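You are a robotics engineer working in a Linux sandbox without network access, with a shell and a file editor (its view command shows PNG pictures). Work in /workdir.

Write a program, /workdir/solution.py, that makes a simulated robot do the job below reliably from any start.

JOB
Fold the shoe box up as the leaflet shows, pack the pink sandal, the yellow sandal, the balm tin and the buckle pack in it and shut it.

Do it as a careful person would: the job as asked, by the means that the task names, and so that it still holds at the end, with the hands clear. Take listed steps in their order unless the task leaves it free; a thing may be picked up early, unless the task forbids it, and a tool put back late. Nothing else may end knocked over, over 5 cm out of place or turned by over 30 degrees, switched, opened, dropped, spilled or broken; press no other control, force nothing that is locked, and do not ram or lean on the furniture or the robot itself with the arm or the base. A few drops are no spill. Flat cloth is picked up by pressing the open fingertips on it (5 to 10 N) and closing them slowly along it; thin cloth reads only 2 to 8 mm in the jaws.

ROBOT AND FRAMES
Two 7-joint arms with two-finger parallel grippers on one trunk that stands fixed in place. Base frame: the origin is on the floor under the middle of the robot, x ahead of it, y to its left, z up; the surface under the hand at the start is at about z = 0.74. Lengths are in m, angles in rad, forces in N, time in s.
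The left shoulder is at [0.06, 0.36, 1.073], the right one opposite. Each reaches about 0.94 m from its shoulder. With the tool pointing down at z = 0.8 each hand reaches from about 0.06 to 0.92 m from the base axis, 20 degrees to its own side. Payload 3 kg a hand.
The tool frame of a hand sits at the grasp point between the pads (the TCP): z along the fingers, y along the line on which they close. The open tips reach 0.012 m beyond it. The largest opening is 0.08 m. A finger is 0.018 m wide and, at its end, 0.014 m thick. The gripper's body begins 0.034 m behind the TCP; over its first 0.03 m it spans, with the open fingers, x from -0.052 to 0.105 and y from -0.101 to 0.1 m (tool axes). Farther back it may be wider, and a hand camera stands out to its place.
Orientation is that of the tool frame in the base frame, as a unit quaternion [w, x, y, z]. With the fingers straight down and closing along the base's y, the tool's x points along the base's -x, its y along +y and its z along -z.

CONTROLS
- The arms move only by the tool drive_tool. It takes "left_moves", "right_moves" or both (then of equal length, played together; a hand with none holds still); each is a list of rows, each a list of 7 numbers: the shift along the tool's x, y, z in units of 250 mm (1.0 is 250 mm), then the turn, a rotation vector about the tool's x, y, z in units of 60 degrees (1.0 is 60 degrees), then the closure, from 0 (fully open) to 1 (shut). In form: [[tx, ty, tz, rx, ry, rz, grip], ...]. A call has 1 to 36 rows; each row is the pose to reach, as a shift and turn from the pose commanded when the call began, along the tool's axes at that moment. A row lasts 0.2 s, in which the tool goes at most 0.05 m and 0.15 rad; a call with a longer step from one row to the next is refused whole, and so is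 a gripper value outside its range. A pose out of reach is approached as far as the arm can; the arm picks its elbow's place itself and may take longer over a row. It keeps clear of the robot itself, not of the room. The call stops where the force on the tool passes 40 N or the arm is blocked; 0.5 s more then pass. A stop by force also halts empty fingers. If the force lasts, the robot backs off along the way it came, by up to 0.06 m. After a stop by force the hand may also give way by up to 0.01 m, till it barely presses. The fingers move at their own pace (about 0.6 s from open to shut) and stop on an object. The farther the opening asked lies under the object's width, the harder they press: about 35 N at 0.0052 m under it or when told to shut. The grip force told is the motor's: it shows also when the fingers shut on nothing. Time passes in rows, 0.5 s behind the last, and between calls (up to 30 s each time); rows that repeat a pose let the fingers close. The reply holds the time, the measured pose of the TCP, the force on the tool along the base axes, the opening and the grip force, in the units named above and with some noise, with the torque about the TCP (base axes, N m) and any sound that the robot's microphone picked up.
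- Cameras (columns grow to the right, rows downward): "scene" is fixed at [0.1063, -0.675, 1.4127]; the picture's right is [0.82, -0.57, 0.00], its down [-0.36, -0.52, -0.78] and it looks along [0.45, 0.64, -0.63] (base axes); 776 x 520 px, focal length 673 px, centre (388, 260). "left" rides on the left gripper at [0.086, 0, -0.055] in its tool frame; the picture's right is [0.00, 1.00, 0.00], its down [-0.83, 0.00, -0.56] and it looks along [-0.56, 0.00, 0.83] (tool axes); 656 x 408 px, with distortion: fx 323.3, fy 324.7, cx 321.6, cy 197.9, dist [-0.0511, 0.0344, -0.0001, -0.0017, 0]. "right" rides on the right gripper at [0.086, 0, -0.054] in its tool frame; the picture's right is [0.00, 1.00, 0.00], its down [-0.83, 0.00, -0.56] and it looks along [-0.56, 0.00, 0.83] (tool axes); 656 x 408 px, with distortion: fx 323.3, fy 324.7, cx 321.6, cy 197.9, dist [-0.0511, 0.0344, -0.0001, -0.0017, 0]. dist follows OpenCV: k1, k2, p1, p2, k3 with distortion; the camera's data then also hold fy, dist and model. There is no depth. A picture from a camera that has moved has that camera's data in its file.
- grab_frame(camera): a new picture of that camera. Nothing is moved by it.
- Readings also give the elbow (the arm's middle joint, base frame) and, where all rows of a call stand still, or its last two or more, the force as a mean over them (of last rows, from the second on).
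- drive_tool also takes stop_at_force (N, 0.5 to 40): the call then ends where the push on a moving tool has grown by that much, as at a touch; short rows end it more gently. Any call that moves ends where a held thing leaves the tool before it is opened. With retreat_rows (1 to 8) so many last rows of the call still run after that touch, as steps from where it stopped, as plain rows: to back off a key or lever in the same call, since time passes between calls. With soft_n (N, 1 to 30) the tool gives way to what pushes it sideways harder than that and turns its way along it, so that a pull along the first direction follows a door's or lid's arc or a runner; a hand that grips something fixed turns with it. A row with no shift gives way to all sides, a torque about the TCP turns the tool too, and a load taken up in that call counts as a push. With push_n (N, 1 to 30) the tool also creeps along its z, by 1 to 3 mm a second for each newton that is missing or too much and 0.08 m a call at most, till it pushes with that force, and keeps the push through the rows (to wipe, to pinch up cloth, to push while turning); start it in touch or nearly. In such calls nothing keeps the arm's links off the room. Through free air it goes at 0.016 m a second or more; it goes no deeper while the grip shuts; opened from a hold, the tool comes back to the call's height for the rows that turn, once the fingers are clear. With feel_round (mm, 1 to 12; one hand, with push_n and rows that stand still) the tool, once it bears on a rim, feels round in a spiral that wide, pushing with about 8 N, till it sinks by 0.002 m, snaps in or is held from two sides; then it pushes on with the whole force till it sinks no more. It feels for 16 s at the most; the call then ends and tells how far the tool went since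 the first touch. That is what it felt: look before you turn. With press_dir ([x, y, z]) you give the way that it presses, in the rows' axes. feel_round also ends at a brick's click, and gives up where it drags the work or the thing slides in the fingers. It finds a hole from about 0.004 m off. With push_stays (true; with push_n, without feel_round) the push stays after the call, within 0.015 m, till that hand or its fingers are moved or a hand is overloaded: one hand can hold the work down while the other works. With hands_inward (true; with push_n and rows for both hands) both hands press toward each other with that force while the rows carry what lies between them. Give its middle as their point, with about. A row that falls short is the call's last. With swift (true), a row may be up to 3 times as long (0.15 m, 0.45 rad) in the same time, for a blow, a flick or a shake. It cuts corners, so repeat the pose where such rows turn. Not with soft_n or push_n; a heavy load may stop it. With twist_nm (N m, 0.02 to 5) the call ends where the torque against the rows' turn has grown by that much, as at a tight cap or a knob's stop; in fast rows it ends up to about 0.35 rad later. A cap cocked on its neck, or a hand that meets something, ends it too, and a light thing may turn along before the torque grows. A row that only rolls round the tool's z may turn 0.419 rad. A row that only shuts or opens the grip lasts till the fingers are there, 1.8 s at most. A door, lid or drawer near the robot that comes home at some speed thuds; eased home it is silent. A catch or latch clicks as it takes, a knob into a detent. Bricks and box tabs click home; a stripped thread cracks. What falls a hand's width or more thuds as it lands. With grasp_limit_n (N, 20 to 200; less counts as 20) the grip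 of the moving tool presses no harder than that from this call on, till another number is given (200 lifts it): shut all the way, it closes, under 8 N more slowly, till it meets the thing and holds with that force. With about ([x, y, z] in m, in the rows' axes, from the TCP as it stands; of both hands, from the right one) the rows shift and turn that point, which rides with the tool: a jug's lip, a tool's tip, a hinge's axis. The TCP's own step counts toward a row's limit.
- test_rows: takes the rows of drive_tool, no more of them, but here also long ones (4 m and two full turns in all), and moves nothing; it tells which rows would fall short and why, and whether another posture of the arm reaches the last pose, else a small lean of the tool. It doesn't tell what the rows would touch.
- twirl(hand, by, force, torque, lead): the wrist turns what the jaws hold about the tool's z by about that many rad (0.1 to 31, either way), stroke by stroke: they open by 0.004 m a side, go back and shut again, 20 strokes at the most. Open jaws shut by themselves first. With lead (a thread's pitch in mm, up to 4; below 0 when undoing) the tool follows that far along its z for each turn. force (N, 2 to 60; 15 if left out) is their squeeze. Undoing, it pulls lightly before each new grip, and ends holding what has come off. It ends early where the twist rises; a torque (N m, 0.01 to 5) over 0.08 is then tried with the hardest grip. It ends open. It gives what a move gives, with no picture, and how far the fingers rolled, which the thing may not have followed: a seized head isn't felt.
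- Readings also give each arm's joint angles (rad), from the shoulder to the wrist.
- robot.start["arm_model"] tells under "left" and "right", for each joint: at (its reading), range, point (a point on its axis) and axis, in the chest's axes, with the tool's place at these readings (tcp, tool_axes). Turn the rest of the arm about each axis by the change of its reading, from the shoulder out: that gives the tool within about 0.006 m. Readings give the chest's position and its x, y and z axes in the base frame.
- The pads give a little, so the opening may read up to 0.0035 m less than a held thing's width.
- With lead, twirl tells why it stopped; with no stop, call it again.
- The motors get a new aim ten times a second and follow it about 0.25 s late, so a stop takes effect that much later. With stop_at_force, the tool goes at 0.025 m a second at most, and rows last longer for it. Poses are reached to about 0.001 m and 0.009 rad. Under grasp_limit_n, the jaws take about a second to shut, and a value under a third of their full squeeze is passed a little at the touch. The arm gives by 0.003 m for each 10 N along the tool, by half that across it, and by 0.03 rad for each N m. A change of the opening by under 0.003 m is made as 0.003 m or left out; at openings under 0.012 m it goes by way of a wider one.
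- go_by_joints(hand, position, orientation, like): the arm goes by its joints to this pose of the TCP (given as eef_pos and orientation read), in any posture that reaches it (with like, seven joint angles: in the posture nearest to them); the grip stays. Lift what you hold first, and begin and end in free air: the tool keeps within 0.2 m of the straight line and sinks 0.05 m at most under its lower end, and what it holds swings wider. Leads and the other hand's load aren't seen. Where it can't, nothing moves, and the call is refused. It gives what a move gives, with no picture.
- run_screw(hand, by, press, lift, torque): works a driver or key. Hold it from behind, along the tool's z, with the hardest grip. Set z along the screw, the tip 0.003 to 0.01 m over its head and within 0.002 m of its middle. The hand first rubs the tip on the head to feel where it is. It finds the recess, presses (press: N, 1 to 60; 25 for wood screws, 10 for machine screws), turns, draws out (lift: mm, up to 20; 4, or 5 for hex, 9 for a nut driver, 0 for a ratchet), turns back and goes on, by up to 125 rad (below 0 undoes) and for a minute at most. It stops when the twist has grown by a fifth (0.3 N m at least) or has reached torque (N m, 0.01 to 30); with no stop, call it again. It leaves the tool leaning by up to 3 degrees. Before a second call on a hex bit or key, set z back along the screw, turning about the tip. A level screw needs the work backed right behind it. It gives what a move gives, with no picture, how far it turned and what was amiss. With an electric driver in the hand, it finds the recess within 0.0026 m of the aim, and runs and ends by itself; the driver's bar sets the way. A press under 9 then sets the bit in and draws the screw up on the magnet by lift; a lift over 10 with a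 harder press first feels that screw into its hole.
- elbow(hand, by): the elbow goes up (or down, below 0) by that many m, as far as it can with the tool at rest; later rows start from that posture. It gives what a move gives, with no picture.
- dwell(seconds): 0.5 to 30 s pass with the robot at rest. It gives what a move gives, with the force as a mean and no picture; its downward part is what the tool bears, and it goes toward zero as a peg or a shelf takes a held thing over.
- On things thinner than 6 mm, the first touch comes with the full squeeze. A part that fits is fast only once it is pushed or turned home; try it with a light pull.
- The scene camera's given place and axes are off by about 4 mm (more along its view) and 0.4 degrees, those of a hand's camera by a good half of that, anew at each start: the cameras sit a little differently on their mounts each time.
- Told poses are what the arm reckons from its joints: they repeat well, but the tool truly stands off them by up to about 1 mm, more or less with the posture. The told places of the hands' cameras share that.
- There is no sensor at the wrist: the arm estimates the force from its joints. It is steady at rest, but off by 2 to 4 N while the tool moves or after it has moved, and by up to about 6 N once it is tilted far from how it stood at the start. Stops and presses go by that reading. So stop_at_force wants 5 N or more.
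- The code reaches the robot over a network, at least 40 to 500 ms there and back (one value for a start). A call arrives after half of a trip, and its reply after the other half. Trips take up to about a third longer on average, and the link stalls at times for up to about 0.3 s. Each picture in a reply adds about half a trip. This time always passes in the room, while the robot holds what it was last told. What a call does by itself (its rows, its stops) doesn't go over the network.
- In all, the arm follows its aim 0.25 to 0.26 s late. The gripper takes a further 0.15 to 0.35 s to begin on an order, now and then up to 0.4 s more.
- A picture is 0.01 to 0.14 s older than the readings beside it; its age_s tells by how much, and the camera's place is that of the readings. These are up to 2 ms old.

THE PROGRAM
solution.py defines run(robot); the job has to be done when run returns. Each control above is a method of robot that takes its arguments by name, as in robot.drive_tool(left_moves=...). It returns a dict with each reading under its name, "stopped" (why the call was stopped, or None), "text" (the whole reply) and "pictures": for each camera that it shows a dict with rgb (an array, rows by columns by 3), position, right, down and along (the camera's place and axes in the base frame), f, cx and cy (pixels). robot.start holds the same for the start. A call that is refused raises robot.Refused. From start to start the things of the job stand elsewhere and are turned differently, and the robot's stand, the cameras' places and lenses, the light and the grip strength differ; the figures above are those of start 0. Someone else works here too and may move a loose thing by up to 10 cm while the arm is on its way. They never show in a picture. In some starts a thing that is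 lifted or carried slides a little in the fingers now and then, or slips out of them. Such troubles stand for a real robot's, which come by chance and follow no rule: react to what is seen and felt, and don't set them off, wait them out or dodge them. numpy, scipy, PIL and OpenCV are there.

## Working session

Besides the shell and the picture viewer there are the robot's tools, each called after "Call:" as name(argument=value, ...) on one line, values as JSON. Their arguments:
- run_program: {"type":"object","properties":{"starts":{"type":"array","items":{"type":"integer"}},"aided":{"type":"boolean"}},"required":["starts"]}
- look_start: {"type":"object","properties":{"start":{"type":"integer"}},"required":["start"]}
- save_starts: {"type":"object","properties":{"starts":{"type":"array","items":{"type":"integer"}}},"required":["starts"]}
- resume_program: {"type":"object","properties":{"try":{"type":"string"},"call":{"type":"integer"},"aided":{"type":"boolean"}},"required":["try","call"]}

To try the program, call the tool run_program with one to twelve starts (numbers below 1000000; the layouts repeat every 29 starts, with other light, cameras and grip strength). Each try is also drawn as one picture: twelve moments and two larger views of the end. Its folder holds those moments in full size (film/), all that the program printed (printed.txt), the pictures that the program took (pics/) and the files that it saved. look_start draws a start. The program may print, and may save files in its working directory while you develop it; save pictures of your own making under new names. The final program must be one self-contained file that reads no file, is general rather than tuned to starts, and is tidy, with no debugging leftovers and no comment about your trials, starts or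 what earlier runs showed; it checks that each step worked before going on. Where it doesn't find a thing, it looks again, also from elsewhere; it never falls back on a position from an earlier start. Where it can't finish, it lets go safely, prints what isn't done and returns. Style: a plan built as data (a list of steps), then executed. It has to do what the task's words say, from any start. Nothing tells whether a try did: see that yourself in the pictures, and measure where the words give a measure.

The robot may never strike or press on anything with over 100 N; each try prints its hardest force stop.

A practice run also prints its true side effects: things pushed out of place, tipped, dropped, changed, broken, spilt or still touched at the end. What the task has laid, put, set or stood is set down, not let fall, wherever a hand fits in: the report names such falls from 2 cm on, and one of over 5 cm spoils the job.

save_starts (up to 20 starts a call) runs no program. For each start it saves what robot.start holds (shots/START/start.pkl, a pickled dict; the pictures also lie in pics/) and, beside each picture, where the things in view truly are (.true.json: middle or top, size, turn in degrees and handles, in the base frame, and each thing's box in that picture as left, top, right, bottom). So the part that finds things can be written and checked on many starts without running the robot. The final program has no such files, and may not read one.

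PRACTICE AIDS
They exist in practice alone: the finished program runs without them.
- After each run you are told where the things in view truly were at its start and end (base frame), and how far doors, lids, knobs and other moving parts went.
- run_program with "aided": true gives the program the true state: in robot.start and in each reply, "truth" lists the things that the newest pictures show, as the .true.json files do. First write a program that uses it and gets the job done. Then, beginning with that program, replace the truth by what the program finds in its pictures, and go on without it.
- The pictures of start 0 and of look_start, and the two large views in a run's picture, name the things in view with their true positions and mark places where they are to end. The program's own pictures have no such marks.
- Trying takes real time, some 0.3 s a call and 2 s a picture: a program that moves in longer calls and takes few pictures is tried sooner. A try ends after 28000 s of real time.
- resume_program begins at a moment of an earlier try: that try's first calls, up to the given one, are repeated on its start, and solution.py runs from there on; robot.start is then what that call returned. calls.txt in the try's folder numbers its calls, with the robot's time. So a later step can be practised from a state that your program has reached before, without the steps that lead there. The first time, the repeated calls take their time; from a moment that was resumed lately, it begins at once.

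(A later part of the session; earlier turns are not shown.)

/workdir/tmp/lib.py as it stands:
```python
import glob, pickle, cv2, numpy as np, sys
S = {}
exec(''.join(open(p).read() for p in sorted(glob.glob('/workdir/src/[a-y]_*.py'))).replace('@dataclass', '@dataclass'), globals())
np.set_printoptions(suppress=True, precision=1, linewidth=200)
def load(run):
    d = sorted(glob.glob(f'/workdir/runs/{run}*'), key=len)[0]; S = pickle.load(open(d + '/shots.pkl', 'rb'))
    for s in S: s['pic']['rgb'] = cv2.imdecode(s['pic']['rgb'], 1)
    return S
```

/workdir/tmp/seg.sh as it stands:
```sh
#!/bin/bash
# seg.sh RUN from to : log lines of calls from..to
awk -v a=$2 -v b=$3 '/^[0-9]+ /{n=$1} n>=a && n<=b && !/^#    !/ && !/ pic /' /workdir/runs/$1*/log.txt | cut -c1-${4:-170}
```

```bash
cd /workdir && cat src/g_fold.py
```

```text
# ---------------------------------------------------------------------------------------------------- folding

@dataclass(frozen=True)
class Fold:
    """A panel as the folding hand meets it: the pad of the outer finger works on its free edge.

    Places are given as (r, z): outward from the crease and up from the table."""
    name: str
    hand: str
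    turn: np.ndarray
    length: float           # from the crease to the free edge
    along: float            # where along the crease the finger works
    push: float             # N on the edge; with less the pad slips off it, with more the blank slides away
    hold: Hold
    table_z: float = 0.0    # the table's height as felt by this finger

    @property
    def outward(self):
        return PANELS[self.name].outward

    @property
    def pad_end(self):
        return vec(0, np.sign(self.outward @ self.turn[:, 1]) * WIDE / 2, TIP)

    def pad(self, r, z, tilt=2.5):
        """The pad's end at (r, z); the tilt keeps the other finger off the card."""
        axis = np.cross(Z, self.outward)
        at = self.outward * (PANELS[self.name].crease + r) + np.abs(axis) * self.along + (z + self.table_z) * Z
        return Pose.with_point(self.pad_end, at, turn_about(axis, tilt) @ self.turn, WIDE)

    def pinning(self, r, z):
        """As pad, but with the other finger kept just over the card, so that only this panel can rise."""
        return self.pad(r, z, min(2.5, np.degrees(np.arcsin((4 - z) / (WIDE if z < 4 else WIDE + FINGER)))))

    def underside(self, distance, angle):
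        return distance * cos(angle) + HALF_CARD * sin(angle), HALF_CARD + distance * sin(angle) - HALF_CARD * cos(angle)

    def arc(self, start, end, overlap, squeeze=0, tilt=lambda angle: 3, pace=8):
        """Takes the panel from one angle to another, the pad reaching beyond its edge by overlap."""
        poses = []
        for angle in np.linspace(start, end, int(abs(end - start) / pace) + 2):
            lean = tilt(angle)
            if angle < 90 - lean:
                r, z = self.underside(self.length, angle)
                r -= overlap * sin(lean) + squeeze * np.clip((60 - angle) / 40, 0, 1)
                poses.append(self.pad(r, max(z - overlap, 0), lean))
            else:
                poses.append(self.pad(*self.underside(self.length - overlap, angle), lean))
        return poses

    def under_edge(self, depth):
        """Slides the pad in along the table, against an edge that stands a little off it."""
        places = [(6, 70), (6, 15), (6, 5), (6, 2), (4, 0.5)] + [(r, 0) for r in range(2, -depth - 1, -2)]
        return [self.pad(self.length + r, z) for r, z in places]


FOLDS = {fold.name: fold for fold in (
    Fold('near side', 'left', ACROSS['left'], 49.7, 58, 11, ON_FLOOR),
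    Fold('far side', 'left', ACROSS['left'], 49.7, 58, 11, ON_FLOOR),
    Fold('front wall', 'left', DOWN, 103.5, 0, 12, BETWEEN_SIDES),
    Fold('near wing', 'right', ACROSS['right'], 42, -250, 13, ON_LID_ROOT),
    Fold('far wing', 'right', ACROSS['right'], 42, -250, 13, replace(ON_LID_ROOT, crowded=True)),
    Fold('flap', 'right', DOWN, 41.3, 0, 15, BY_FRONT_WALL))}


def slide_path(start, goal):
    """Poses of the box on its way; it keeps away from the leaflet while it turns."""
    turn = wrap(goal[2] - start[2])
    count = int(np.hypot(*(goal - start)[:2]) / 8 + abs(turn) / 1.5) + 3
    return [start + share * vec(*(goal - start)[:2], turn) - 0.7 * abs(turn) * sin(180 * share) * X
            for share in np.linspace(0, 1, count)]


def is_square(job):
    error = job.box.pose - job.work_pose
    return (np.hypot(*error[:2]) < np.interp(job.work_pose[0], [375, 450], [12, 25]) and abs(wrap(error[2])) < 5
            and job.table.margin(job.box.pose) > min(2, job.table.margin(job.work_pose) - 4))


def take_by_ends(job):
    """Takes the blank lightly between the pads of both hands, at its two ends; returns the hands' poses."""
    def pads(*places):
        return [[fold.pad(fold.length + r, z, 3) for r, z in places] for fold in (FOLDS['front wall'], FOLDS['flap'])]

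    job.travel(**LOOKOUT)
    job.look(HANDS)
    job.travel(**{hand: path[0] for hand, path in zip(HANDS, pads((8, 60)))})
    job.go_both(*pads((8, 15), (8, 5), (8, 2), (5, 1.5), (2, 1.5), (1, 1.5)))
    for depth in (0.5, 1.3, 2.1, 2.9):
        job.go_both(*pads((-depth, 1.5)))
        if (job.arms.force('left') - job.arms.force('right')) @ rz(job.box.pose[2]) @ Y > 6:
            break
    return {hand: path[0] for hand, path in zip(HANDS, pads((-depth, 1.5)))}


def square_up(job):
    """Slides the box to where both hands can get at all its edges."""
    for _ in range(4):
        if is_square(job):
            return
        clear_the_way(job)
        if job.angle('front wall') > 80:
            job.hold(BY_FRONT_WALL)
            holding, loose = {'left': BY_FRONT_WALL.pose.opened(0)}, {'left': [BY_FRONT_WALL.pose.opened(30)] * 3}
        else:
            holding = take_by_ends(job)
            loose = {hand: [pose.shifted(y=8 * np.sign(pose.place[1]))] for hand, pose in holding.items()}
        way = slide_path(job.box.pose, job.work_pose)
        job.arms.attempt({hand: [pose.within(frame) for frame in way] for hand, pose in holding.items()})
        job.box.pose = min(way, key=lambda frame: np.linalg.norm(holding['left'].within(frame).place - job.arms.aim['left'].place))
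        for hand, path in loose.items():
            job.go(hand, path)
        job.travel(**{hand: job.lookout(hand) for hand in HANDS})
        job.look(HANDS)
    check(is_square(job), 'the box does not slide into place')


def take_hold(job, hold):
    square_up(job)
    job.hold(hold)


def edge_push(job, fold):
    return job.arms.force(fold.hand) @ rz(job.box.pose[2]) @ fold.outward


def bear_on_edge(job, fold, depth, z, push):
    """Moves the pad, which is this deep beyond the edge, on till it pushes hard enough; returns the new depth."""
    for _ in range(3):
        lacking = push - edge_push(job, fold)
        if lacking > 1:
            depth += np.clip(lacking / 1.5, 1.5, 3)
            job.work(fold.hand, [fold.pad(fold.length - depth, z)], step=1)
    return depth


def lift_edge(job, fold, heights, pad=Fold.pad):
    """Presses the pad against the edge of a flat panel, so that friction lifts it, and lets it down gently.

    Each time the crease keeps a little of the bend, which gives the pad a better hold for the next height.
    Returns the fold with the table's height as it was felt."""
    length, hand, depth = fold.length, fold.hand, 7

    def at(z):
        return pad(fold, np.sqrt(length ** 2 - z ** 2) - depth, z)

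    job.travel(**{hand: fold.pad(length + 6, 70)})
    job.go(hand, [fold.pad(length + 6, z) for z in (15, 6, 3, 2, 1, 0, -1, -2, -2)])
    felt = job.arms.measured(hand)
    fold = replace(fold, table_z=float(np.clip((felt.place + felt.turn @ fold.pad_end)[2], -2, 2)))
    for height in heights:
        depth = max(7, depth - 3)
        job.work(hand, [fold.pad(length + r, -1) for r in (5, *np.arange(3, -depth, -1), -depth)])
        depth = bear_on_edge(job, fold, depth, -1, fold.push)
        for z in range(3, min(height, 12) + 1, 3):
            depth += np.clip(0.7 + (fold.push - edge_push(job, fold)) / 2.5, 0, 2)
            job.work(hand, [at(z)], step=1.5)
        job.work(hand, [at(z) for z in (*range(z, height, 3), *range(height, 3, -3))]
                 + [pad(fold, length - depth + back, 2.8) for back in (1, 2, 3, 4, 6, 8, 11, depth + 5)])
    return fold


def prise(job, name):
    """Gets a flat panel off the table and bends it far enough to stay well open."""
    fold = FOLDS[name]
    if job.angle(name) > 15:
        return
    take_hold(job, fold.hold)
    job.expect({name: 5})
    fold = lift_edge(job, fold, (6, 20), Fold.pinning if name == 'flap' else Fold.pad)
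    job.look_from_lookout(fold.hand)
    job.expect({name: 22})
    job.travel(**{fold.hand: fold.pad(fold.length + 6, 70)})
    if name == 'flap':
        job.work(fold.hand, fold.under_edge(8))
        depth = bear_on_edge(job, fold, 8, 0, 11)
        edges = [(angle, *fold.underside(fold.length, angle)) for angle in range(12, 61, 6)]
        bend = [fold.pinning(r + max(z - 11, 0) * 7 / 94 - depth * np.clip((70 - angle) / 40, 0, 1), max(z - 7, 0))
                for angle, r, z in edges]
        job.go(fold.hand, bend + [fold.pinning(35, 29), fold.pinning(48, 20)])
    else:
        job.work(fold.hand, fold.under_edge(4) + fold.arc(12, 60, 7, squeeze=6)
                 + [fold.pad(fold.length - 2, 0.75 * fold.length), fold.pad(fold.length + 3, 70)])
    job.look_from_lookout(fold.hand)
    job.let_go(fold.hold)
    check(job.angle(name) > 15, f'the {name} stays flat')


def swing(job, fold, angle, seconds, overlap=11):
    """Folds a panel that stands off the table over to an angle and keeps it there while its crease yields."""
    start, brisk = np.clip(job.angle(fold.name), 15, 75), min(angle, 138)
    r, z = fold.underside(fold.length, start)
    job.travel(**{fold.hand: fold.pad(r + 8, 70)})
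    job.work(fold.hand, [fold.pad(r + 8, max(z - overlap, 3))] + fold.arc(start, brisk, overlap))
    for pose in fold.arc(brisk, angle, overlap, pace=6)[1:] if angle > brisk else []:
        job.work(fold.hand, [pose])
        if job.arms.force(fold.hand)[2] > 18:
            job.arms.wait(2)
    job.arms.wait(seconds)
    job.go(fold.hand, fold.arc(angle, 75, overlap, pace=15) + [fold.pad(22, 70)])


def crease_side(job, name):
    """Folds a side far over, so that it springs back to about upright."""
    take_hold(job, ON_LID)
    job.expect({name: 88} | {name.replace('side', ear): -20 for ear in ('front ear', 'back ear')})
    swing(job, replace(FOLDS[name], along=0), 166, 7)
    job.look_from_lookout('left')
    check(job.angle(name) > 78, f'the {name} does not stand')


def fold_ear(job, name):
    """Sweeps an ear round into the box with the edge of a finger, and well beyond square."""
    side = name.split()[0] + ' side'
    end, way = PANELS[side].outward[0], PANELS[name].outward[1]
    hand, hold, arm, angle, seconds = ('left', ON_LID, 46, 135, 5) if way > 0 else ('right', ON_INNER_WALL, 42, 150, 8)
    take_hold(job, hold)
    crease = 106.5 + 32 / np.tan(np.radians(job.angle(side)))

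    def finger(a, clear=0):
        reach, other_face = (arm, 0) if a <= 90 else (arm - FINGER, FINGER)
        u = crease - reach * sin(a) + (HALF_CARD + clear) * cos(a) - other_face
        v = 78.5 + reach * cos(a) + (HALF_CARD + clear) * sin(a) + HALF_FINGER
        return Pose(vec(end * (u - WIDE / 2), way * v, 24 + TIP), ACROSS[hand])

    start = min(-35, job.angle(name) - 5)
    job.expect({name: 85}, {name: 55})
    job.travel(**{hand: finger(start, 12).shifted(z=60)})
    job.go(hand, [finger(start, 12)] + [finger(a) for a in np.linspace(start, angle, 15)])
    caught = np.hypot(*job.arms.force(hand)[:2]) > 12
    if not caught:
        job.arms.wait(seconds)
    job.go(hand, [finger(a) for a in np.linspace(angle, 50, 6)] + [finger(50).shifted(z=60)])
    job.look_from_lookout(hand)
    check(not caught, f'the {name} has caught on the floor')
    check(job.angle(name) > 70, f'the {name} does not stay in')


def raise_front(job):
    """Stands the front wall up, together with the wall top and the inner wall that hang on it."""
    fold = FOLDS['front wall']
    take_hold(job, fold.hold)
    if job.angle('front wall') > 25:
        return
    job.expect({'front wall': 1})
    fold = lift_edge(job, fold, [27])
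    job.look_from_lookout('left')
    job.expect({'front wall': 40})
    job.travel(left=fold.pad(fold.length + 6, 70))
    job.work('left', fold.under_edge(4) + fold.arc(5, 88, 8, squeeze=4, tilt=lambda a: np.clip(a / 2 - 2, 3, 33), pace=3.5))
    job.go('left', [fold.pad(40, 85, 33), fold.pad(75, 65, 25), fold.pad(100, 65, 20), fold.pad(110, 120, 3)])
    job.look_from_lookout('left')
    check(job.angle('front wall') > 25, 'the front wall stays flat')


ROLL_GAP = 46.0
UNROLLED = {'front wall': 40, 'wall top': 0, 'inner wall': 0}
CURLED = {'front wall': 51, 'wall top': 37, 'inner wall': 30}
LOCKED = {'front wall': 89.5, 'wall top': 80.5, 'inner wall': 99}
HELD_SQUARE = dict.fromkeys(('far side', 'near side', 'far front ear', 'near front ear'), 90)


def right_sides(job):
    """Sides that have sagged lift the ears into the inner wall's way."""
    for name in ('far side', 'near side'):
        job.expect({name: 90, 'front wall': job.angle('front wall')})
        swing(job, replace(FOLDS[name], along=0), 97, 2)
        job.look_from_lookout('left')
    check(min(job.angle('far side'), job.angle('near side')) > 85, 'a side leans outward')


def behind_inner_wall(wall, bend):
    """The inner finger on the outside of the inner wall, which is bent so far from a front wall at this angle."""
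    slope = wall + bend
    if slope <= 90:
        reach, to_pad, overlap = 47.7, FINGER, 12
    elif slope <= 180:
        reach, to_pad, overlap = np.interp(slope, [90, 180], [38, 32 + FINGER]), FINGER, 0
    else:
        reach, to_pad, overlap = np.interp(slope, [193, 200, 210], [32, 38, 40]), 0, 0
    v = 81.5 + 49 * cos(wall) + 6.8 * cos(wall + bend / 2) + reach * cos(slope) + HALF_CARD * sin(slope)
    z = HALF_CARD + 49 * sin(wall) + 6.8 * sin(wall + bend / 2) + reach * sin(slope) - HALF_CARD * cos(slope)
    return Pose(vec(0, v + to_pad + ROLL_GAP / 2, z - overlap + TIP), DOWN, ROLL_GAP)


def roll_in(job):
    """Pushes the front wall against the ears and rolls the inner wall over them; tells whether it went down."""
    curl = job.angle('wall top') + job.angle('inner wall')
    bend = curl if curl > 15 else 0
    rise = [behind_inner_wall(wall, bend) for wall in np.linspace(job.angle('front wall') - 10, 90, 12)]
    job.travel(left=rise[0].shifted(y=5, z=50))
    job.go('left', [rise[0].shifted(y=5)] + rise)
    job.go('left', [behind_inner_wall(90, angle) for angle in (*np.arange(bend + 10, 95, 10), 95)], step=5)
    job.attempt('left', [behind_inner_wall(90, angle) for angle in (103, 110, 120, 130)], step=5, stop_at_force=18)
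    if job.arms.measured('left').place[2] > 54:
        return False
    return not job.attempt('left', [Pose(vec(0, 68, 20), DOWN, ROLL_GAP)] * 2, step=4)


def lock_tabs(job):
    """Pinches the double wall and rocks the hand, which walks the tabs over the floor till they click into the slots."""
    arms = job.arms
    for v, gap in ((67.5, 35), (70, 30), (72.5, 25), (76, 0)):
        job.attempt('left', [Pose(vec(0, v, 20), DOWN, gap)] * 2, step=4)
    for leans in [(4, 8, 12, 16, 8, 0)] + [(8, 18, 8, 0)] * 5:
        for lean in leans:
            outer_pad = vec(0, arms.measured('left').gap / 2, TIP)
            job.attempt('left', [Pose.with_point(outer_pad, vec(0, 83, 8), rx(-lean) @ DOWN, 0)] * 2, step=4)
        if 'click' in arms.heard:
            return


def is_locked(job):
    return 'click' in job.arms.heard and job.angle('front wall') > 83


def close_front(job):
    """Rolls the inner wall in and locks it."""
    if job.angle('front wall') < 25:
        raise_front(job)
    job.hold(ON_LID)
    if not is_locked(job):
        right_sides(job)
        job.expect(LOCKED, CURLED, UNROLLED)
        job.arms.heard = ''
        if roll_in(job):
            lock_tabs(job)
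        last = job.arms.aim['left']
        job.arms.attempt({'left': [last.opened(WIDE)] * 4 + [last.opened(WIDE).at_height(110)]})
        job.look_from_lookout('left')
    check(is_locked(job), 'the tabs have not clicked home')
    job.box.angles |= LOCKED | HELD_SQUARE
    job.locked = {*LOCKED, *HELD_SQUARE}


def shift_for_wings(job):
    if job.work_pose[0] < 410:
        job.work_pose = job.table.work_pose([], cramped_y=110)
    square_up(job)


def crease_wing(job, name):
    take_hold(job, FOLDS[name].hold)
    job.expect({name: 98})
    swing(job, FOLDS[name], 168, 8, overlap=10)
    job.look_from_lookout('right')
    check(job.angle(name) > 87, f'the {name} does not stand')


def crease_flap(job):
    """Folds the flap only to square: it has to spring against the front wall to keep the lid shut."""
    take_hold(job, BY_FRONT_WALL)
    job.expect({'flap': 49})
    swing(job, FOLDS['flap'], 98, 2, overlap=10)
    job.look_from_lookout('right')
    job.let_go(BY_FRONT_WALL)
    check(job.angle('flap') > 35, 'the flap does not stand')
```

```bash
cd /workdir && cat runs/090_start26/notes.txt | cut -c1-160 | sed -n '12,50p'; tmp/seg.sh 090_start26 129 150 130
```

```text
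   70 look16 d[-2.5 -0.6] 0.0 err [ 0.7 -2. ] 0.0
   88 look17 d[-3.   3.4] 1.4 err [ 0.7 -1.5] -0.6 fs=8(6)
   93 look18 d[0.2 0.6] 0.0 err [-0.1 -1.9] -0.6 fs=26(24)
5 @94 180s stand the far side up
   97 look19 d[ 0.3 -1. ] -0.1 err [ 0.2 -1.9] -0.6
   112 look20 d[-0.7  0.8] 0.2 err [ 0.5 -2.1] -0.4 fs=92 ffe=-28(-27) fbe=-13(-27)
6 @112 214s stand the near side up
   115 look21 d[-0.3 -0.2] 0.0 err [ 0.1 -2.3] -0.4 fbe=-26(-27)
   131 look22 d[3.6 0.5] -0.6 err [-0.2 -1.9] -0.0 ns=93 nfe=-34(-33) nbe=-33(-33)
7 @131 251s fold the far front ear in
   134 look23 d[-0.5  0.3] 0.0 err [ 0.3 -1.5] -0.0
   142 look24 d[ 8.3 -4.8] -2.3 err [ 0.5 -1.5] -0.3 ffe=94
>> fold the far front ear in: the far front ear has caught on the floor
   153 look25 d[-0.4  0.2] -0.0 err [ 0.1 -1.3] -0.3
   161 look26 d[ 8.5 -4.5] -2.3 err [ 0.4 -2.3] -0.6 ffe=94
>> fold the far front ear in: the far front ear has caught on the floor
   170 look27 d[-0.4  0.8] 0.2 err [ 0.  -1.5] -0.4
   180 look29 d[0.1 0.9] 0.0 err [ 0.1 -1.1] 0.0
   185 look31 d[ 0.1 -0.4] -0.2 err [ 0.3 -1.4] -0.1
   193 look32 d[ 8.  -4.9] -2.3 err [ 0.3 -2.4] -0.5 ffe=94
>> fold the far front ear in: the far front ear has caught on the floor
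   204 look33 d[-1.   0.6] -0.0 err [ 0.3 -1.7] -0.5
   212 look34 d[ 8.1 -4.9] -2.3 err [ 0.2 -2. ] -0.7 ffe=94
>> fold the far front ear in: the far front ear has caught on the floor
   223 look35 d[-0.3  0.4] 0.0 err [-0.  -1.6] -0.7
   231 look36 d[ 7.5 -5.2] -2.2 err [ 0.2 -2.4] 0.0 ffe=94
>> fold the far front ear in: the far front ear has caught on the floor
   240 look37 d[-0.3  0.8] 0.2 err [ 0.9 -1.5] 0.2
   250 look39 d[-0.7 -0.4] -0.0 err [ 0.3 -1.4] -0.0
   255 look41 d[-0.2 -0.3] -0.2 err [ 0.1 -1.7] -0.2
   263 look42 d[ 7.3 -4.5] -1.9 err [ 0.5 -2.2] -0.1 ffe=94
>> fold the far front ear in: the far front ear has caught on the floor
FAILED
129 249s crease_side:1192 | l [-88.8 -0.6 111.3] F[0.5 1.9 -1. ] g79.6 | r [2. -194.2 15.9] F[-2.2 -3.2 20.2] g69.0 | q[0.6 0.2 0.
130 251s crease_side:1192 | l [-0.1 160.5 149.8] F[0.9 0.9 -0.4] g79.6 | r [2. -194.1 15.9] F[-2.5 -5.4 22.1] g69.0 | q[0.3 0.1 -0
#    131 look22 d[3.6 0.5] -0.6 err [-0.2 -1.9] -0.0 ns=93 nfe=-34(-33) nbe=-33(-33)
# 7 @131 251s fold the far front ear in
132 254s hold:928 | l [-5.1 159.5 149.3] F[-0. 0.7 0. ] g79.6 | r [-1.3 -194.4 101.4] F[-0.1 0.6 0.9] g69.0 | q[0.3 0.1 -0. 2.4 0.
133 256s hold:928 | l [-1. 160.9 150. ] F[0.2 1. 1.7] g79.6 | r [0.5 -194.7 109.7] F[-1.5 -0.9 1.1] g69.0 | q[0.3 0.1 -0. 2.4 0. 0
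#    134 look23 d[-0.5  0.3] 0.0 err [ 0.3 -1.5] -0.0
135 259s hold:935 | l [-0. 160.3 149.8] F[-0.2 1.8 1.1] g79.6 | r [-0.1 -194.5 16.1] F[-1.3 0.3 6.9] g69.0 | q[0.3 0.1 -0. 2.4 0. 
136 261s press:941 | l [-0.3 160.2 150. ] F[-0.3 1.8 1.1] g79.6 | r [-0.1 -194.4 15.8] F[-4.6 -4.5 23. ] g69.0 | q[0.3 0.1 -0. 2.4
137 262s fold_ear:1212 | l [102.8 116.3 96. ] F[0.8 1.9 0.8] g79.6 | r [-0.1 -194.4 15.8] F[-4.6 -4.1 22.9] g69.0 | q[0.3 0.5 -0.1
138 266s fold_ear:1213 | l [30.9 75.3 37.8] F[3.4 21.2 6.2] g80.0 | r [1.2 -198.9 16. ] F[-4.1 -11.3 20.6] g69.2 | q[0.4 0.5 -0.1 
139 268s fold_ear:1217 | l [30.7 118.3 95.6] F[-0. 0.9 -1.3] g79.6 | r [1.8 -195.8 15.8] F[-0.9 -5.9 20.4] g69.2 | q[0.4 0.4 -0.1 
140 269s fold_ear:1218 | l [31.4 117.4 109.8] F[-2. 0.2 -1.3] g79.6 | r [1.8 -195.8 15.8] F[-1.7 -5.9 21.2] g69.2 | q[0.4 0.3 -0.1
141 271s fold_ear:1218 | l [0.1 159.8 149.6] F[1.7 0.9 1. ] g79.6 | r [1.8 -195.8 15.8] F[-0.6 -5.3 21.3] g69.2 | q[0.3 0.1 -0.1 2
#    142 look24 d[ 8.3 -4.8] -2.3 err [ 0.5 -1.5] -0.3 ffe=94
# >> fold the far front ear in: the far front ear has caught on the floor
143 273s withdraw:960 | l [-14.2 164.1 149.4] F[-0.2 0.5 0.8] g79.6 | r [-0.2 -189.7 102.9] F[-0.4 -0.8 0.2] g69.0 | q[0.3 0.1 -0.
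144 274s withdraw:960 | l [-14.3 164.2 149.4] F[-0.4 0.5 0.6] g79.6 | r [-0.6 -190.1 109.9] F[-0.6 -0.5 1.5] g69.0 | q[0.3 0.1 -0.
145 276s take_posture:777 | l [-14.2 164.4 149.3] F[-0.8 0.1 1.5] g79.6 | r [-0.9 -188.9 299.7] F[-0.6 0.3 0.7] g69.0 | q[0.3 0.1 
146 279s take_posture:777 | l [-14.3 164.1 149.4] F[0.8 -2.7 2.4] g79.6 | r [19.8 -440.3 339.8] F[0.9 0.6 -0.3] g80.0 | q[0.3 0.1 
147 283s take_posture:779 | l [-14.9 163.8 149.5] F[-0.2 -1.3 0.5] g79.6 | r [19.3 -441.2 340.6] F[0.4 0.2 0.4] g80.0 | q[0.3 0.1 
148 286s withdraw:964 | l [0.7 159.8 149.5] F[0.5 0.3 1.3] g79.6 | r [0.6 -279.2 149.4] F[-0.9 -0.5 0.7] g80.0 | q[0.3 0.2 -0.1 2.
149 288s take_posture:777 | l [0.7 159.6 149.4] F[0.4 -1.4 1.1] g79.6 | r [0. -280.3 299.6] F[0. -0.6 0.6] g80.0 | q[0.3 0.2 -0.1 
150 291s take_posture:777 | l [0.6 159.5 149.5] F[0.4 -1. -0.3] g79.6 | r [20.4 -441.1 339.3] F[-1.6 -0.5 1.2] g80.0 | q[0.3 0.2 -
```

```bash
cd /workdir && cat tmp/multi.py; ls runs/090_start26/pics | head -50 | tr '\n' ' '; ls runs/090_start26/film; sed -n 1,90p src/c_box.py
```

```text
#!/usr/bin/env python3
# multi.py cols RUN:idx,idx ... -> tmp/a.png
import sys, glob, pickle, cv2, numpy as np
cols = int(sys.argv[1]); ims = []
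for a in sys.argv[2:]:
    run, idx = a.split(':'); S = pickle.load(open(sorted(glob.glob(f'/workdir/runs/{run}*'), key=len)[0] + '/shots.pkl', 'rb'))
    for i in map(int, idx.split(',')):
        im = cv2.imdecode(S[i]['pic']['rgb'], 1)[:, :, ::-1].copy(); im = (255 * (im / 255) ** 0.75).astype(np.uint8)
        cv2.putText(im, f"{run[4:]} {i} {S[i]['cam']} @{S[i]['n']}", (5, 20), 0, 0.6, (0, 0, 255), 2); ims.append(im)
while len(ims) % cols: ims.append(np.zeros_like(ims[0]))
cv2.imwrite('/workdir/tmp/a.png', np.vstack([np.hstack(ims[i:i + cols]) for i in range(0, len(ims), cols)]))
000_left.json 000_left.png 000_right.json 000_right.png 000_scene.json 000_scene.png 003_left.json 003_left.png 004_right.json 004_right.png 007_left.json 007_left.png 008_right.json 008_right.png 011_left.json 011_left.png 012_right.json 012_right.png 015_left.json 015_left.png 017_left.json 017_left.png 028_left.json 028_left.png 031_left.json 031_left.png 032_right.json 032_right.png 046_left.json 046_left.png 047_right.json 047_right.png 054_left.json 054_left.png 077_left.json 077_left.png 083_left.json 083_left.png 087_left.json 087_left.png 109_left.json 109_left.png 115_left.json 115_left.png 119_left.json 119_left.png 137_left.json 137_left.png 140_left.json 140_left.png 00_0s.png
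01_32s.png
02_63s.png
03_92s.png
04_119s.png
05_152s.png
06_185s.png
07_234s.png
08_295s.png
09_364s.png
10_459s.png
11_539s.png


# ---------------------------------------------------------------------------------------------------- the box

HALF_CARD = 1.5
FAR, NEAR = 1, -1


@dataclass
class Panel:
    """A piece of the blank, in the flat blank's (u, v)."""
    parent: str
    outward: np.ndarray     # from its crease toward its free edge
    crease: float           # the crease's distance from the box's middle
    outline: np.ndarray
    cuts: list              # the outline's sides that are cut edges


def blank_panels():
    def mirrored(half):
        return half + [(-u, v) for u, v in reversed(half)]

    panels = {
        'floor': Panel(None, Z, 0, rectangle(-106.5, 106.5, -81.5, 81.5), []),
        'front wall': Panel('floor', Y, 81.5, rectangle(-107.4, 107.4, 81.5, 130.5), [1, 3]),
        'wall top': Panel('front wall', Y, 130.5, rectangle(-104, 104, 130.5, 137.3), []),
        'inner wall': Panel('wall top', Y, 137.3, vec(*mirrored(
            [(104, 137.3), (101, 185), (77, 185), (75, 188), (43, 188), (41, 185)])), [0, 1, 3, 5, 7, 9, 10]),
        'back wall': Panel('floor', -Y, 81.5, rectangle(-106, 106, -130.7, -81.5), [1, 3]),
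        'lid': Panel('back wall', -Y, 130.7, rectangle(-102, 102, -283.7, -130.7), []),
        'flap': Panel('lid', -Y, 283.7, vec(*mirrored([(97.3, -283.7), (85.7, -324.4)])), [0, 1, 2]),
    }
    for end, name in ((FAR, 'far'), (NEAR, 'near')):
        flip = vec(end, 1)
        panels[f'{name} side'] = Panel('floor', end * X, 106.5, flip * rectangle(106.5, 155.7, -78.5, 78.5), [1])
        panels[f'{name} front ear'] = Panel(f'{name} side', Y, 78.5, flip * vec(
            (110, 78.5), (153.7, 78.5), (153.7, 119), (143.3, 138.7), (110, 138.7)), [1, 2, 3])
        panels[f'{name} back ear'] = Panel(f'{name} side', -Y, 78.5, flip * vec(
            (110, -78.5), (153.7, -78.5), (153.7, -116), (143, -134.6), (110, -134.6)), [1, 2, 3])
        panels[f'{name} wing'] = Panel('lid', end * X, 102, flip * vec(
            (102, -135.5), (109.5, -138), (119, -144), (130.5, -157.5), (143.2, -181), (143.2, -261), (102, -277.4)),
            [1, 2, 3, 4, 5])
    return panels


PANELS = blank_panels()


def edge_marks():
    """Points along the blank's cut edges and creases: panel, crease ('' at a cut), place, direction, outward normal."""
    marks = []

    def along_edge(panel, crease, a, b, outward):
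        length = np.linalg.norm(b - a)
        for s in np.linspace(3, length - 3, max(2, int(length / 4))):
            marks.append((panel, crease, (*(a + s * (b - a) / length), HALF_CARD), (*(b - a) / length, 0), outward))

    for name, panel in PANELS.items():
        sense = np.sign(cv2.contourArea(panel.outline.astype(np.float32), oriented=True))
        for side in panel.cuts:
            a, b = np.roll(panel.outline, -side, axis=0)[:2]
            along_edge(name, '', a, b, sense * vec(b[1] - a[1], a[0] - b[0], 0) / np.linalg.norm(b - a))
        if panel.parent:
            a, b = panel.outline[np.abs(panel.outline @ panel.outward[:2] - panel.crease) < 0.1]
            for owner, outward in ((name, -panel.outward), (panel.parent, panel.outward)):
                along_edge(owner, name, a + outward[:2], b + outward[:2], outward)
    return [np.array(column) for column in zip(*marks)]


MARK_PANEL, MARK_CREASE, MARK_PLACE, MARK_ALONG, MARK_OUT = edge_marks()
MARKS_OF = {name: np.flatnonzero(MARK_PANEL == name) for name in PANELS}


class Box:
    """Where the box stands and how far each of its creases is folded."""

    def __init__(self, pose, angles=None):
        self.pose = np.array(pose, float)
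        self.angles = dict(angles or dict.fromkeys(PANELS, 0.0))

    def varied(self, names, values):
        """A copy with the pose and the named creases' angles taken from values."""
        return Box(values[:3], self.angles | dict(zip(names, values[3:])))

    def values(self, names):
        return np.r_[self.pose, [self.angles[name] for name in names]]

    def frames(self):
        """For each panel the turn and shift that take its flat coordinates into the room."""
        frames = {None: (rz(self.pose[2]), vec(*self.pose[:2], 0))}
```

```bash
cd /workdir && python3 - <<'E'
import pickle,cv2,numpy as np
S=pickle.load(open('runs/090_start26/shots.pkl','rb'))
print([(i,s['cam'],s['n']) for i,s in enumerate(S)][18:30])
ims=[]
for i in (23,24,25,26):
    im=cv2.imdecode(S[i]['pic']['rgb'],1)[:,:,::-1].copy(); im=(255*(im/255)**0.75).astype(np.uint8)
    ims.append(cv2.resize(im[20:300,60:460],None,fx=2,fy=2,interpolation=cv2.INTER_CUBIC))
cv2.imwrite('tmp/a.png',np.vstack([np.hstack(ims[:2]),np.hstack(ims[2:])]))
E
cat tmp/ears.py | head -40
```

```text
[(18, 'left', 93), (19, 'left', 97), (20, 'left', 112), (21, 'left', 115), (22, 'left', 131), (23, 'left', 134), (24, 'left', 142), (25, 'left', 153), (26, 'left', 161), (27, 'left', 169), (28, 'right', 170), (29, 'left', 179)]
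exec(open('/workdir/tmp/lib.py').read())
import sys, glob, os
from multiprocessing import Pool
def one(d):
    S = pickle.load(open(d + '/shots.pkl', 'rb')); L = pickle.load(open(d + '/states.pkl', 'rb'))['looks']; out = os.path.basename(d)
    for l in L:
        o = l['outcomes'][0]
        if len(o) == 1 and 'ear' in list(o)[0]:
            name = list(o)[0]; views = []
            for k in l['shots']:
                p = dict(S[k]['pic']); p['rgb'] = cv2.imdecode(p['rgb'], 1); views.append(View(Camera(*l['cams'][S[k]['cam']]), p))
            out += '\n   ' + name
            for a in (85, 70, 55, 40):
                b, met, mm = track_box(views, Box(l['pose'], l['angles'] | {name: a}), [name], set(), l['leaflet'])
                out += f" | {b.angles[name]:.0f} {len(met)} {np.isin(met, MARKS_OF[name]).sum()} {mm:.4f}"
    return out
with Pool(8) as p:
    for o in p.map(one, sorted(glob.glob('/workdir/runs/' + sys.argv[1] + '*'))): print(o)
```

View /workdir/tmp/a.png

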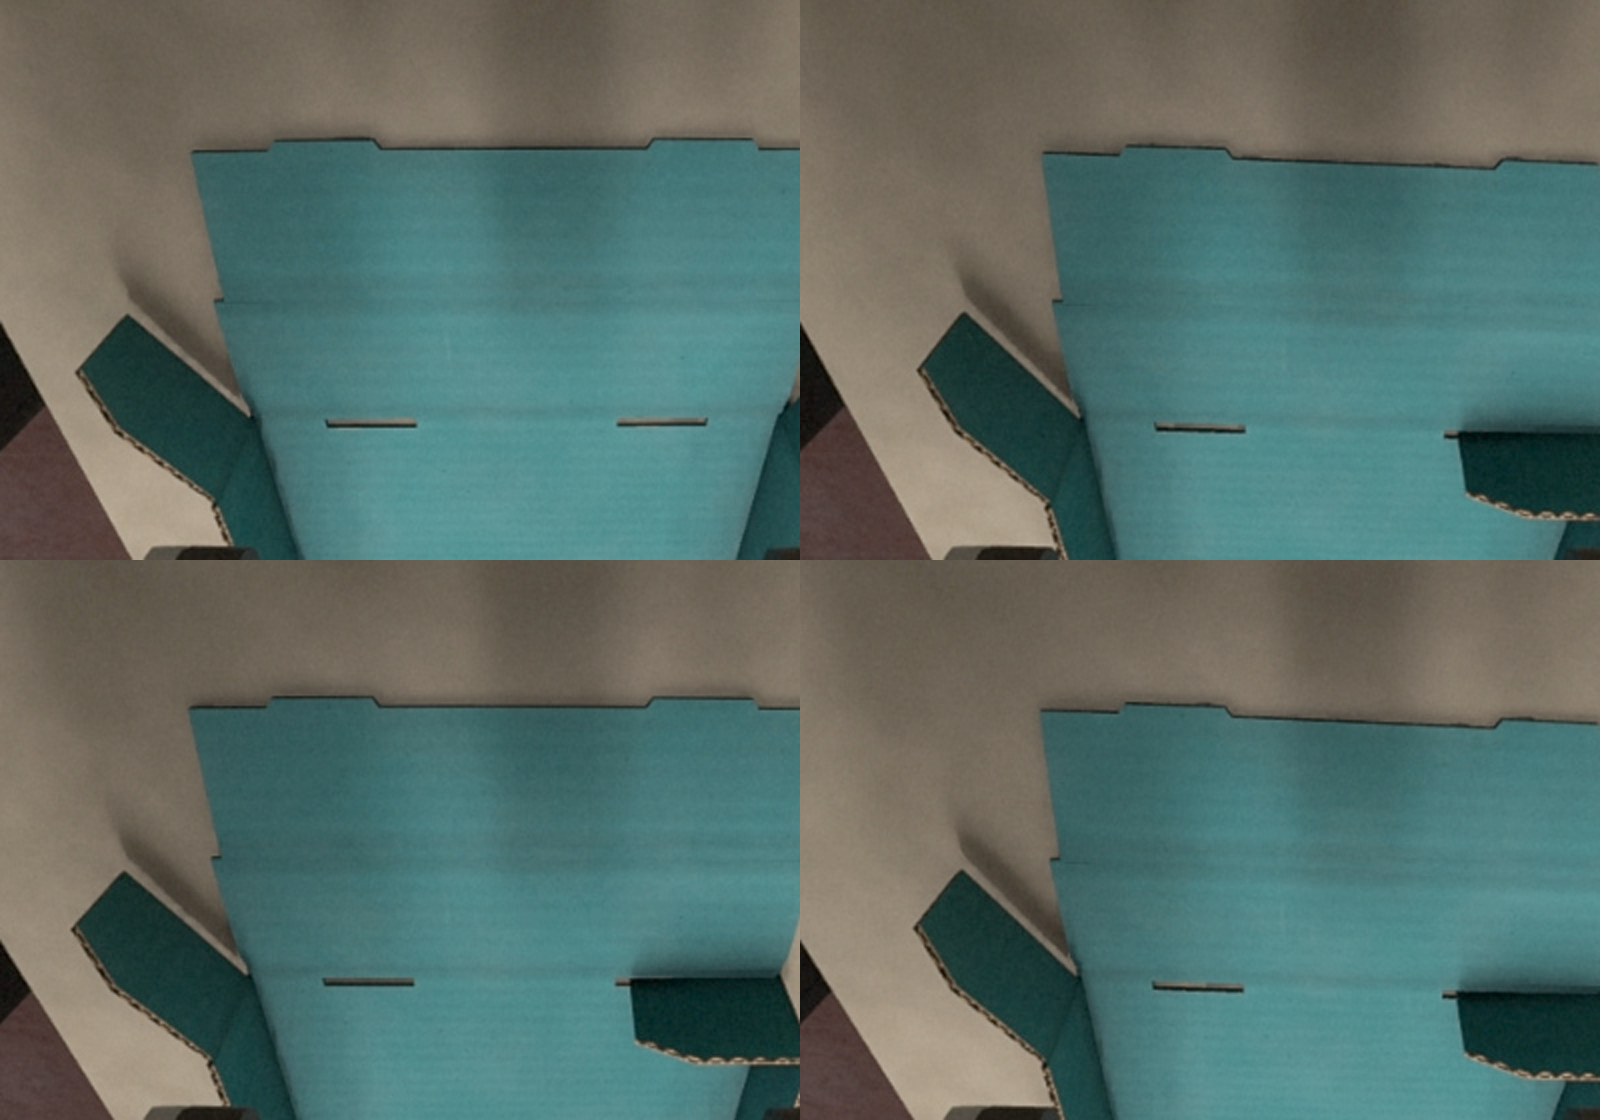

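```bash
cd /workdir && cat src/z_dev.py | sed -n 1,79p; for r in runs/089_* runs/090_*; do echo -n "$(basename $r): "; awk '/^[0-9]+ @/{s=$1} s>=5 && s<=12 {for(i=1;i<=NF;i++) if($i ~ /^(fs|ns)=/) printf "%s:%s ", s, $i; if($0 ~ /caught/) printf "CAUGHT "; if ($0 ~ /not clicked/) printf "NOCLICK "}' $r/notes.txt; echo; done
```

```text
# ======== dev only
import pickle, time, base64, zlib, sys, traceback
np.set_printoptions(suppress=True, precision=1, linewidth=200)
SHORT = {'far side': 'ls', 'near side': 'rs'}
def tname(n): return 'shoe box ' + n.replace('far', 'left').replace('near', 'right').replace('wing', 'lid wing').replace('flap', 'lid flap')
def short(n): return ''.join(w[0] for w in n.split()) if ' ' in n else n[:3]
class Spy:
    def __init__(s, robot, n): s.r = robot; s.n = n; s.start = robot.start; s.Refused = robot.Refused; s.shots = []; s.T = {}; s.fresh = {}; s.job = None; s.log = open('log.txt', 'w'); s.clock = 0
    def __getattr__(s, name):
        def f(**kw):
            r = getattr(s.r, name)(**kw); s.n += 1
            if name == 'grab_frame':
                T = r.get('truth', []); T = T['things'] if isinstance(T, dict) else T
                for t in T: s.T[t['name']] = t; s.fresh[t['name']] = t
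                p = dict(r['pictures'][kw['camera']]); p['rgb'] = cv2.imencode('.webp', p['rgb'], [cv2.IMWRITE_WEBP_QUALITY, 97])[1] if False else p['rgb']
                s.shots.append(dict(n=s.n, cam=kw['camera'], pic=p, truth=T)); s.log.write(f'{s.n} pic {len(s.shots) - 1} {kw["camera"]}\n')
            else:
                s.clock = r['clock']; fr = s.job.box.pose if s.job.box else ORIGIN; fn = sys._getframe(1)
                while fn.f_code.co_name in ('call', 'attempt', 'drive', 'go', 'travel', 'lift', 'wait', 'look_from_lookout', 'carry', 'work', 'go_both', 'jaws'): fn = fn.f_back
                o = ''.join(f" | {h[0]} {seen_from(fr, np.array(r[h + '_eef_pos']) * 1000 - 740 * Z)} F{np.array(r[h + '_force']) @ rz(fr[2])} g{r[h + '_finger_gap'] * 1000:.1f}" for h in HANDS) + ' | q' + ' '.join(str(np.array(r[h + '_joint angles'])) for h in HANDS)
                s.log.write(f"{s.n} {r['clock']:.0f}s {fn.f_code.co_name}:{fn.f_lineno}{o}\n".replace('  ', ' ').replace('  ', ' ').replace('[ ', '['))
                for ln in r['text'].split('\n'):
                    if not ln.startswith(('left_', 'right_', 'chest', 'clock', 'stops so', 'truth')) and 'joints allow' not in ln and 'as much as was asked' not in ln and ln.strip():
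                        s.log.write('   ! ' + ln[:300] + '\n')
                        if 'meet' in ln: s.log.write(f"   ! {r['left_joint angles']} {r['right_joint angles']} {r['left_elbow']} {r['right_elbow']}\n")
                        if ('push' not in ln[:25] or 'stopped' in ln) and 'elbow' not in fn.f_code.co_name: say(f'   ! {s.n} {fn.f_code.co_name}:{fn.f_lineno} {ln[:150]}')
            return r
        return f
NOTES = []
def say(t): NOTES.append(t); SPY.log.write('# ' + t + '\n'); SPY.log.flush()
_look = Job.look
def look(job, hands):
    outcomes = job.outcomes
    SPY.fresh = {}; before = Box(job.box.pose, job.box.angles); k = len(SPY.shots)
    LOOKS.append(dict(shots=list(range(k, k + len(hands))), pose=before.pose, angles=before.angles, outcomes=outcomes, leaflet=job.table.leaflet_x, cams={h: (c.mount, c.tint) for h, c in job.cameras.items()}))
    r = _look(job, hands); b = job.box; t = SPY.fresh.get('shoe box'); o = ''
    if t: o = f"err {seen_from((*(np.array(t['centre'][:2]) * 1000), t['yaw'] - 180), b.pose[:2])} {wrap(b.pose[2] - t['yaw'] + 180):.1f}" + (f" TILT {t['tilt']}" if t['tilt'] else '')
    ex = [e for o in outcomes for e in o]
    for n, a in b.angles.items():
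        tr = SPY.fresh.get(tname(n), {}).get('now')
        if n in ex or (tr is not None and abs(tr - a) > 9) or abs(a - before.angles[n]) > 4: o += f" {short(n)}={a:.0f}" + (f"({tr:.0f})" if tr is not None else '')
    say(f'   {SPY.n} look{k} d{seen_from(before.pose, b.pose[:2])} {b.pose[2] - before.pose[2]:.1f} {o}')
    return r
Job.look = look
LOOKS = []
def peek(job, hand, names, tag=''):
    SPY.fresh = {}; SPY.grab_frame(camera=hand); t = SPY.fresh.get('shoe box'); m = job.arms.measured(hand)
    o = f"   {SPY.n} peek{len(SPY.shots) - 1} {tag} at {seen_from(job.box.pose, m.place)} F{job.arms.force(hand) @ rz(job.box.pose[2])} g{m.gap:.1f}"
    if t: o += f" box {seen_from(job.box.pose, np.array(t['centre'][:2]) * 1000)} tilt {t['tilt']}"
    if not names: o = o.split(' RF')[0] + ''.join(f" {n[:4]}{seen_from((*(np.array(t['centre'][:2]) * 1000), t['yaw'] - 180), np.array(SPY.fresh[n]['centre'][:2]) * 1000)}" for n in SHAPES if n in SPY.fresh and t and np.hypot(*(np.array(SPY.fresh[n]['centre'][:2]) - t['centre'][:2])) < 0.13)
    say(o + ''.join(f" {short(n)}={SPY.fresh.get(tname(n), {}).get('now')}" for n in names))
def run(robot):
    global SPY, print
    number = 0; SPY = Spy(robot, 0); job = SPY.job = Job(SPY); first = 0; states = {}; t0 = time.time(); print = lambda t: say('>> ' + t)
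    if RESUME:
        st = min(pickle.loads(zlib.decompress(base64.b64decode(RESUME))), key=lambda st: abs(st['clock'] - robot.start['clock']) + sum(np.linalg.norm(a[0] - job.arms.measured(h).place) for h, a in st['aim'].items())); SPY.clock = robot.start['clock']; first = st['step']; SPY.n = st['n']
        job.box = Box(*st['box']); job.table = Table.__new__(Table); job.table.__dict__ = st['table']
        job.cameras = {h: Camera(*c) for h, c in st['cams'].items()}; job.arms.aim |= {h: Pose(*a) for h, a in st['aim'].items()}; job.__dict__.update(st['rest'])
    try:
        for number, step in list(enumerate(PLAN))[first:LAST + 1]:
            if job.table: states[number] = dict(step=number, n=SPY.n, clock=SPY.clock, box=(job.box.pose.copy(), dict(job.box.angles)), table=job.table.__dict__, cams={h: (c.mount, c.tint) for h, c in job.cameras.items()},
                aim={h: (a.place, a.turn, a.gap) for h, a in job.arms.aim.items()}, rest=pickle.loads(pickle.dumps({k: v for k, v in job.__dict__.items() if k not in ('robot', 'arms', 'cameras', 'box', 'table', 'holding')})))
            say(f'{number} @{SPY.n} {SPY.clock:.0f}s {step[0]}')
            if not carry_out(job, *step): say('FAILED'); break
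            if number == 0: say(f'   box {job.box.pose} work {job.work_pose} edge {job.table.edge:.0f} margin {job.table.margin(job.work_pose):.0f}')
        else: say('END')
        if AFTER: AFTER(job)
    except Exception: say(traceback.format_exc()[-900:])
    open('notes.txt', 'w').write('\n'.join(NOTES) + '\n')
    sys.stdout.write(f'{NOTES[-1]} in step {number}, {sum(n.startswith(">>") for n in NOTES)} troubles, {time.time() - t0:.0f}s real\n')
    pickle.dump(dict(states=states, looks=LOOKS), open('states.pkl', 'wb'))
    for s in SPY.shots: s['pic']['rgb'] = cv2.imencode('.jpg', s['pic']['rgb'], [cv2.IMWRITE_JPEG_QUALITY, 97, cv2.IMWRITE_JPEG_SAMPLING_FACTOR, cv2.IMWRITE_JPEG_SAMPLING_FACTOR_444])[1]
    pickle.dump(SPY.shots, open('shots.pkl', 'wb'))
def PEEK(job, hand, tag, names=('back wall', 'lid', 'flap', 'near wing', 'far wing')):
    if PEEKING and hand == 'over': hand = 'left'; job.travel(left=Pose(vec(0, 0, 200), DOWN))
    if PEEKING: peek(job, hand, names, tag + f' RF{job.arms.force("right") @ rz(job.box.pose[2])}')
PEEKING = False; RESUME = None; LAST = 99; AFTER = None
089_start32: 5:fs=92 6:ns=95 7:fs=87 8:ns=89 9:ns=85(85) 10:fs=80(79) 12:fs=93 12:ns=91 
089_start36: 5:fs=90 6:ns=95 7:fs=86 8:ns=90 9:ns=84(84) 10:fs=81(81) 12:fs=90 12:ns=92 
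089_start37: 5:fs=93 6:ns=96 8:ns=91 9:ns=85(85) 10:fs=83(83) 12:fs=92 12:ns=92 
089_start38: 5:fs=90 6:ns=96 8:ns=91 9:ns=84(84) 10:fs=80(80) 12:fs=89 12:ns=94 
089_start39: 5:fs=89 6:ns=94 7:fs=85 CAUGHT 9:ns=84(84) 10:fs=81(80) 12:fs=89 12:ns=93 
089_start40: 5:fs=93 6:ns=96 8:ns=90 10:fs=83(83) 12:fs=93 12:ns=92 
089_start42: 5:fs=88 6:ns=91 7:fs=84 9:ns=81(81) 12:fs=89 12:ns=92 
089_start43: 5:fs=91 6:ns=95 8:ns=91 9:ns=84(84) 10:fs=83(82) 12:fs=90 12:ns=93 
089_start45: 5:fs=89 6:ns=95 CAUGHT 9:ns=84(84) 10:fs=79(79) 12:fs=90 12:ns=92 
089_start46: 5:fs=91 6:ns=95 8:ns=89 9:ns=79(80) 10:fs=80(80) 12:fs=90 12:ns=92 
089_start47: 5:fs=92 6:ns=96 7:fs=87 8:ns=91 9:ns=86(85) 10:fs=80(80) 12:fs=92 12:ns=92 
089_start48: 5:fs=87 6:ns=94 8:ns=89 9:ns=84(83) 10:fs=76(76) 12:fs=88 12:ns=92 
090_start26: 5:fs=92 6:ns=93 CAUGHT CAUGHT CAUGHT CAUGHT CAUGHT CAUGHT 
090_start38: 5:fs=92 6:ns=95 7:fs=87 8:ns=90 9:ns=85(85) 12:fs=91 12:ns=94 NOCLICK 12:fs=92 12:ns=92 NOCLICK 12:fs=92 12:ns=93 NOCLICK 12:fs=92 12:ns=93 NOCLICK 12:fs=92 12:ns=93 NOCLICK 12:fs=92 12:ns=92 NOCLICK 
090_start39: 5:fs=89 6:ns=95 7:fs=84 8:ns=89 9:ns=83(83) 10:fs=79(78) 12:fs=89 12:ns=93 
090_start49: 5:fs=91 6:ns=95 7:fs=87 8:ns=89 10:fs=80(80) 12:fs=91 12:ns=92 
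090_start51: 5:fs=89 6:ns=94 8:ns=90 9:ns=85(85) 10:fs=79(78) 12:fs=89 12:ns=93 
090_start52: 5:fs=92 6:ns=92 8:ns=88 9:ns=80(81) 10:fs=80(81) 12:fs=91 12:ns=93 
090_start53: 5:fs=93 6:ns=95 8:ns=90 9:ns=83(83) 10:fs=82(82) 12:fs=91 12:ns=92 
090_start54: 5:fs=94 6:ns=96 7:fs=88 8:ns=90 9:ns=84(84) 10:fs=81(81) 12:fs=92 12:ns=92 
090_start56: 5:fs=90 6:ns=94 8:ns=89 9:ns=80(80) 10:fs=79(80) 12:fs=89 12:ns=94 
090_start57: 5:fs=91 6:ns=95 8:ns=89 9:ns=82(83) 10:fs=81(82) 12:fs=91 12:ns=93 
```

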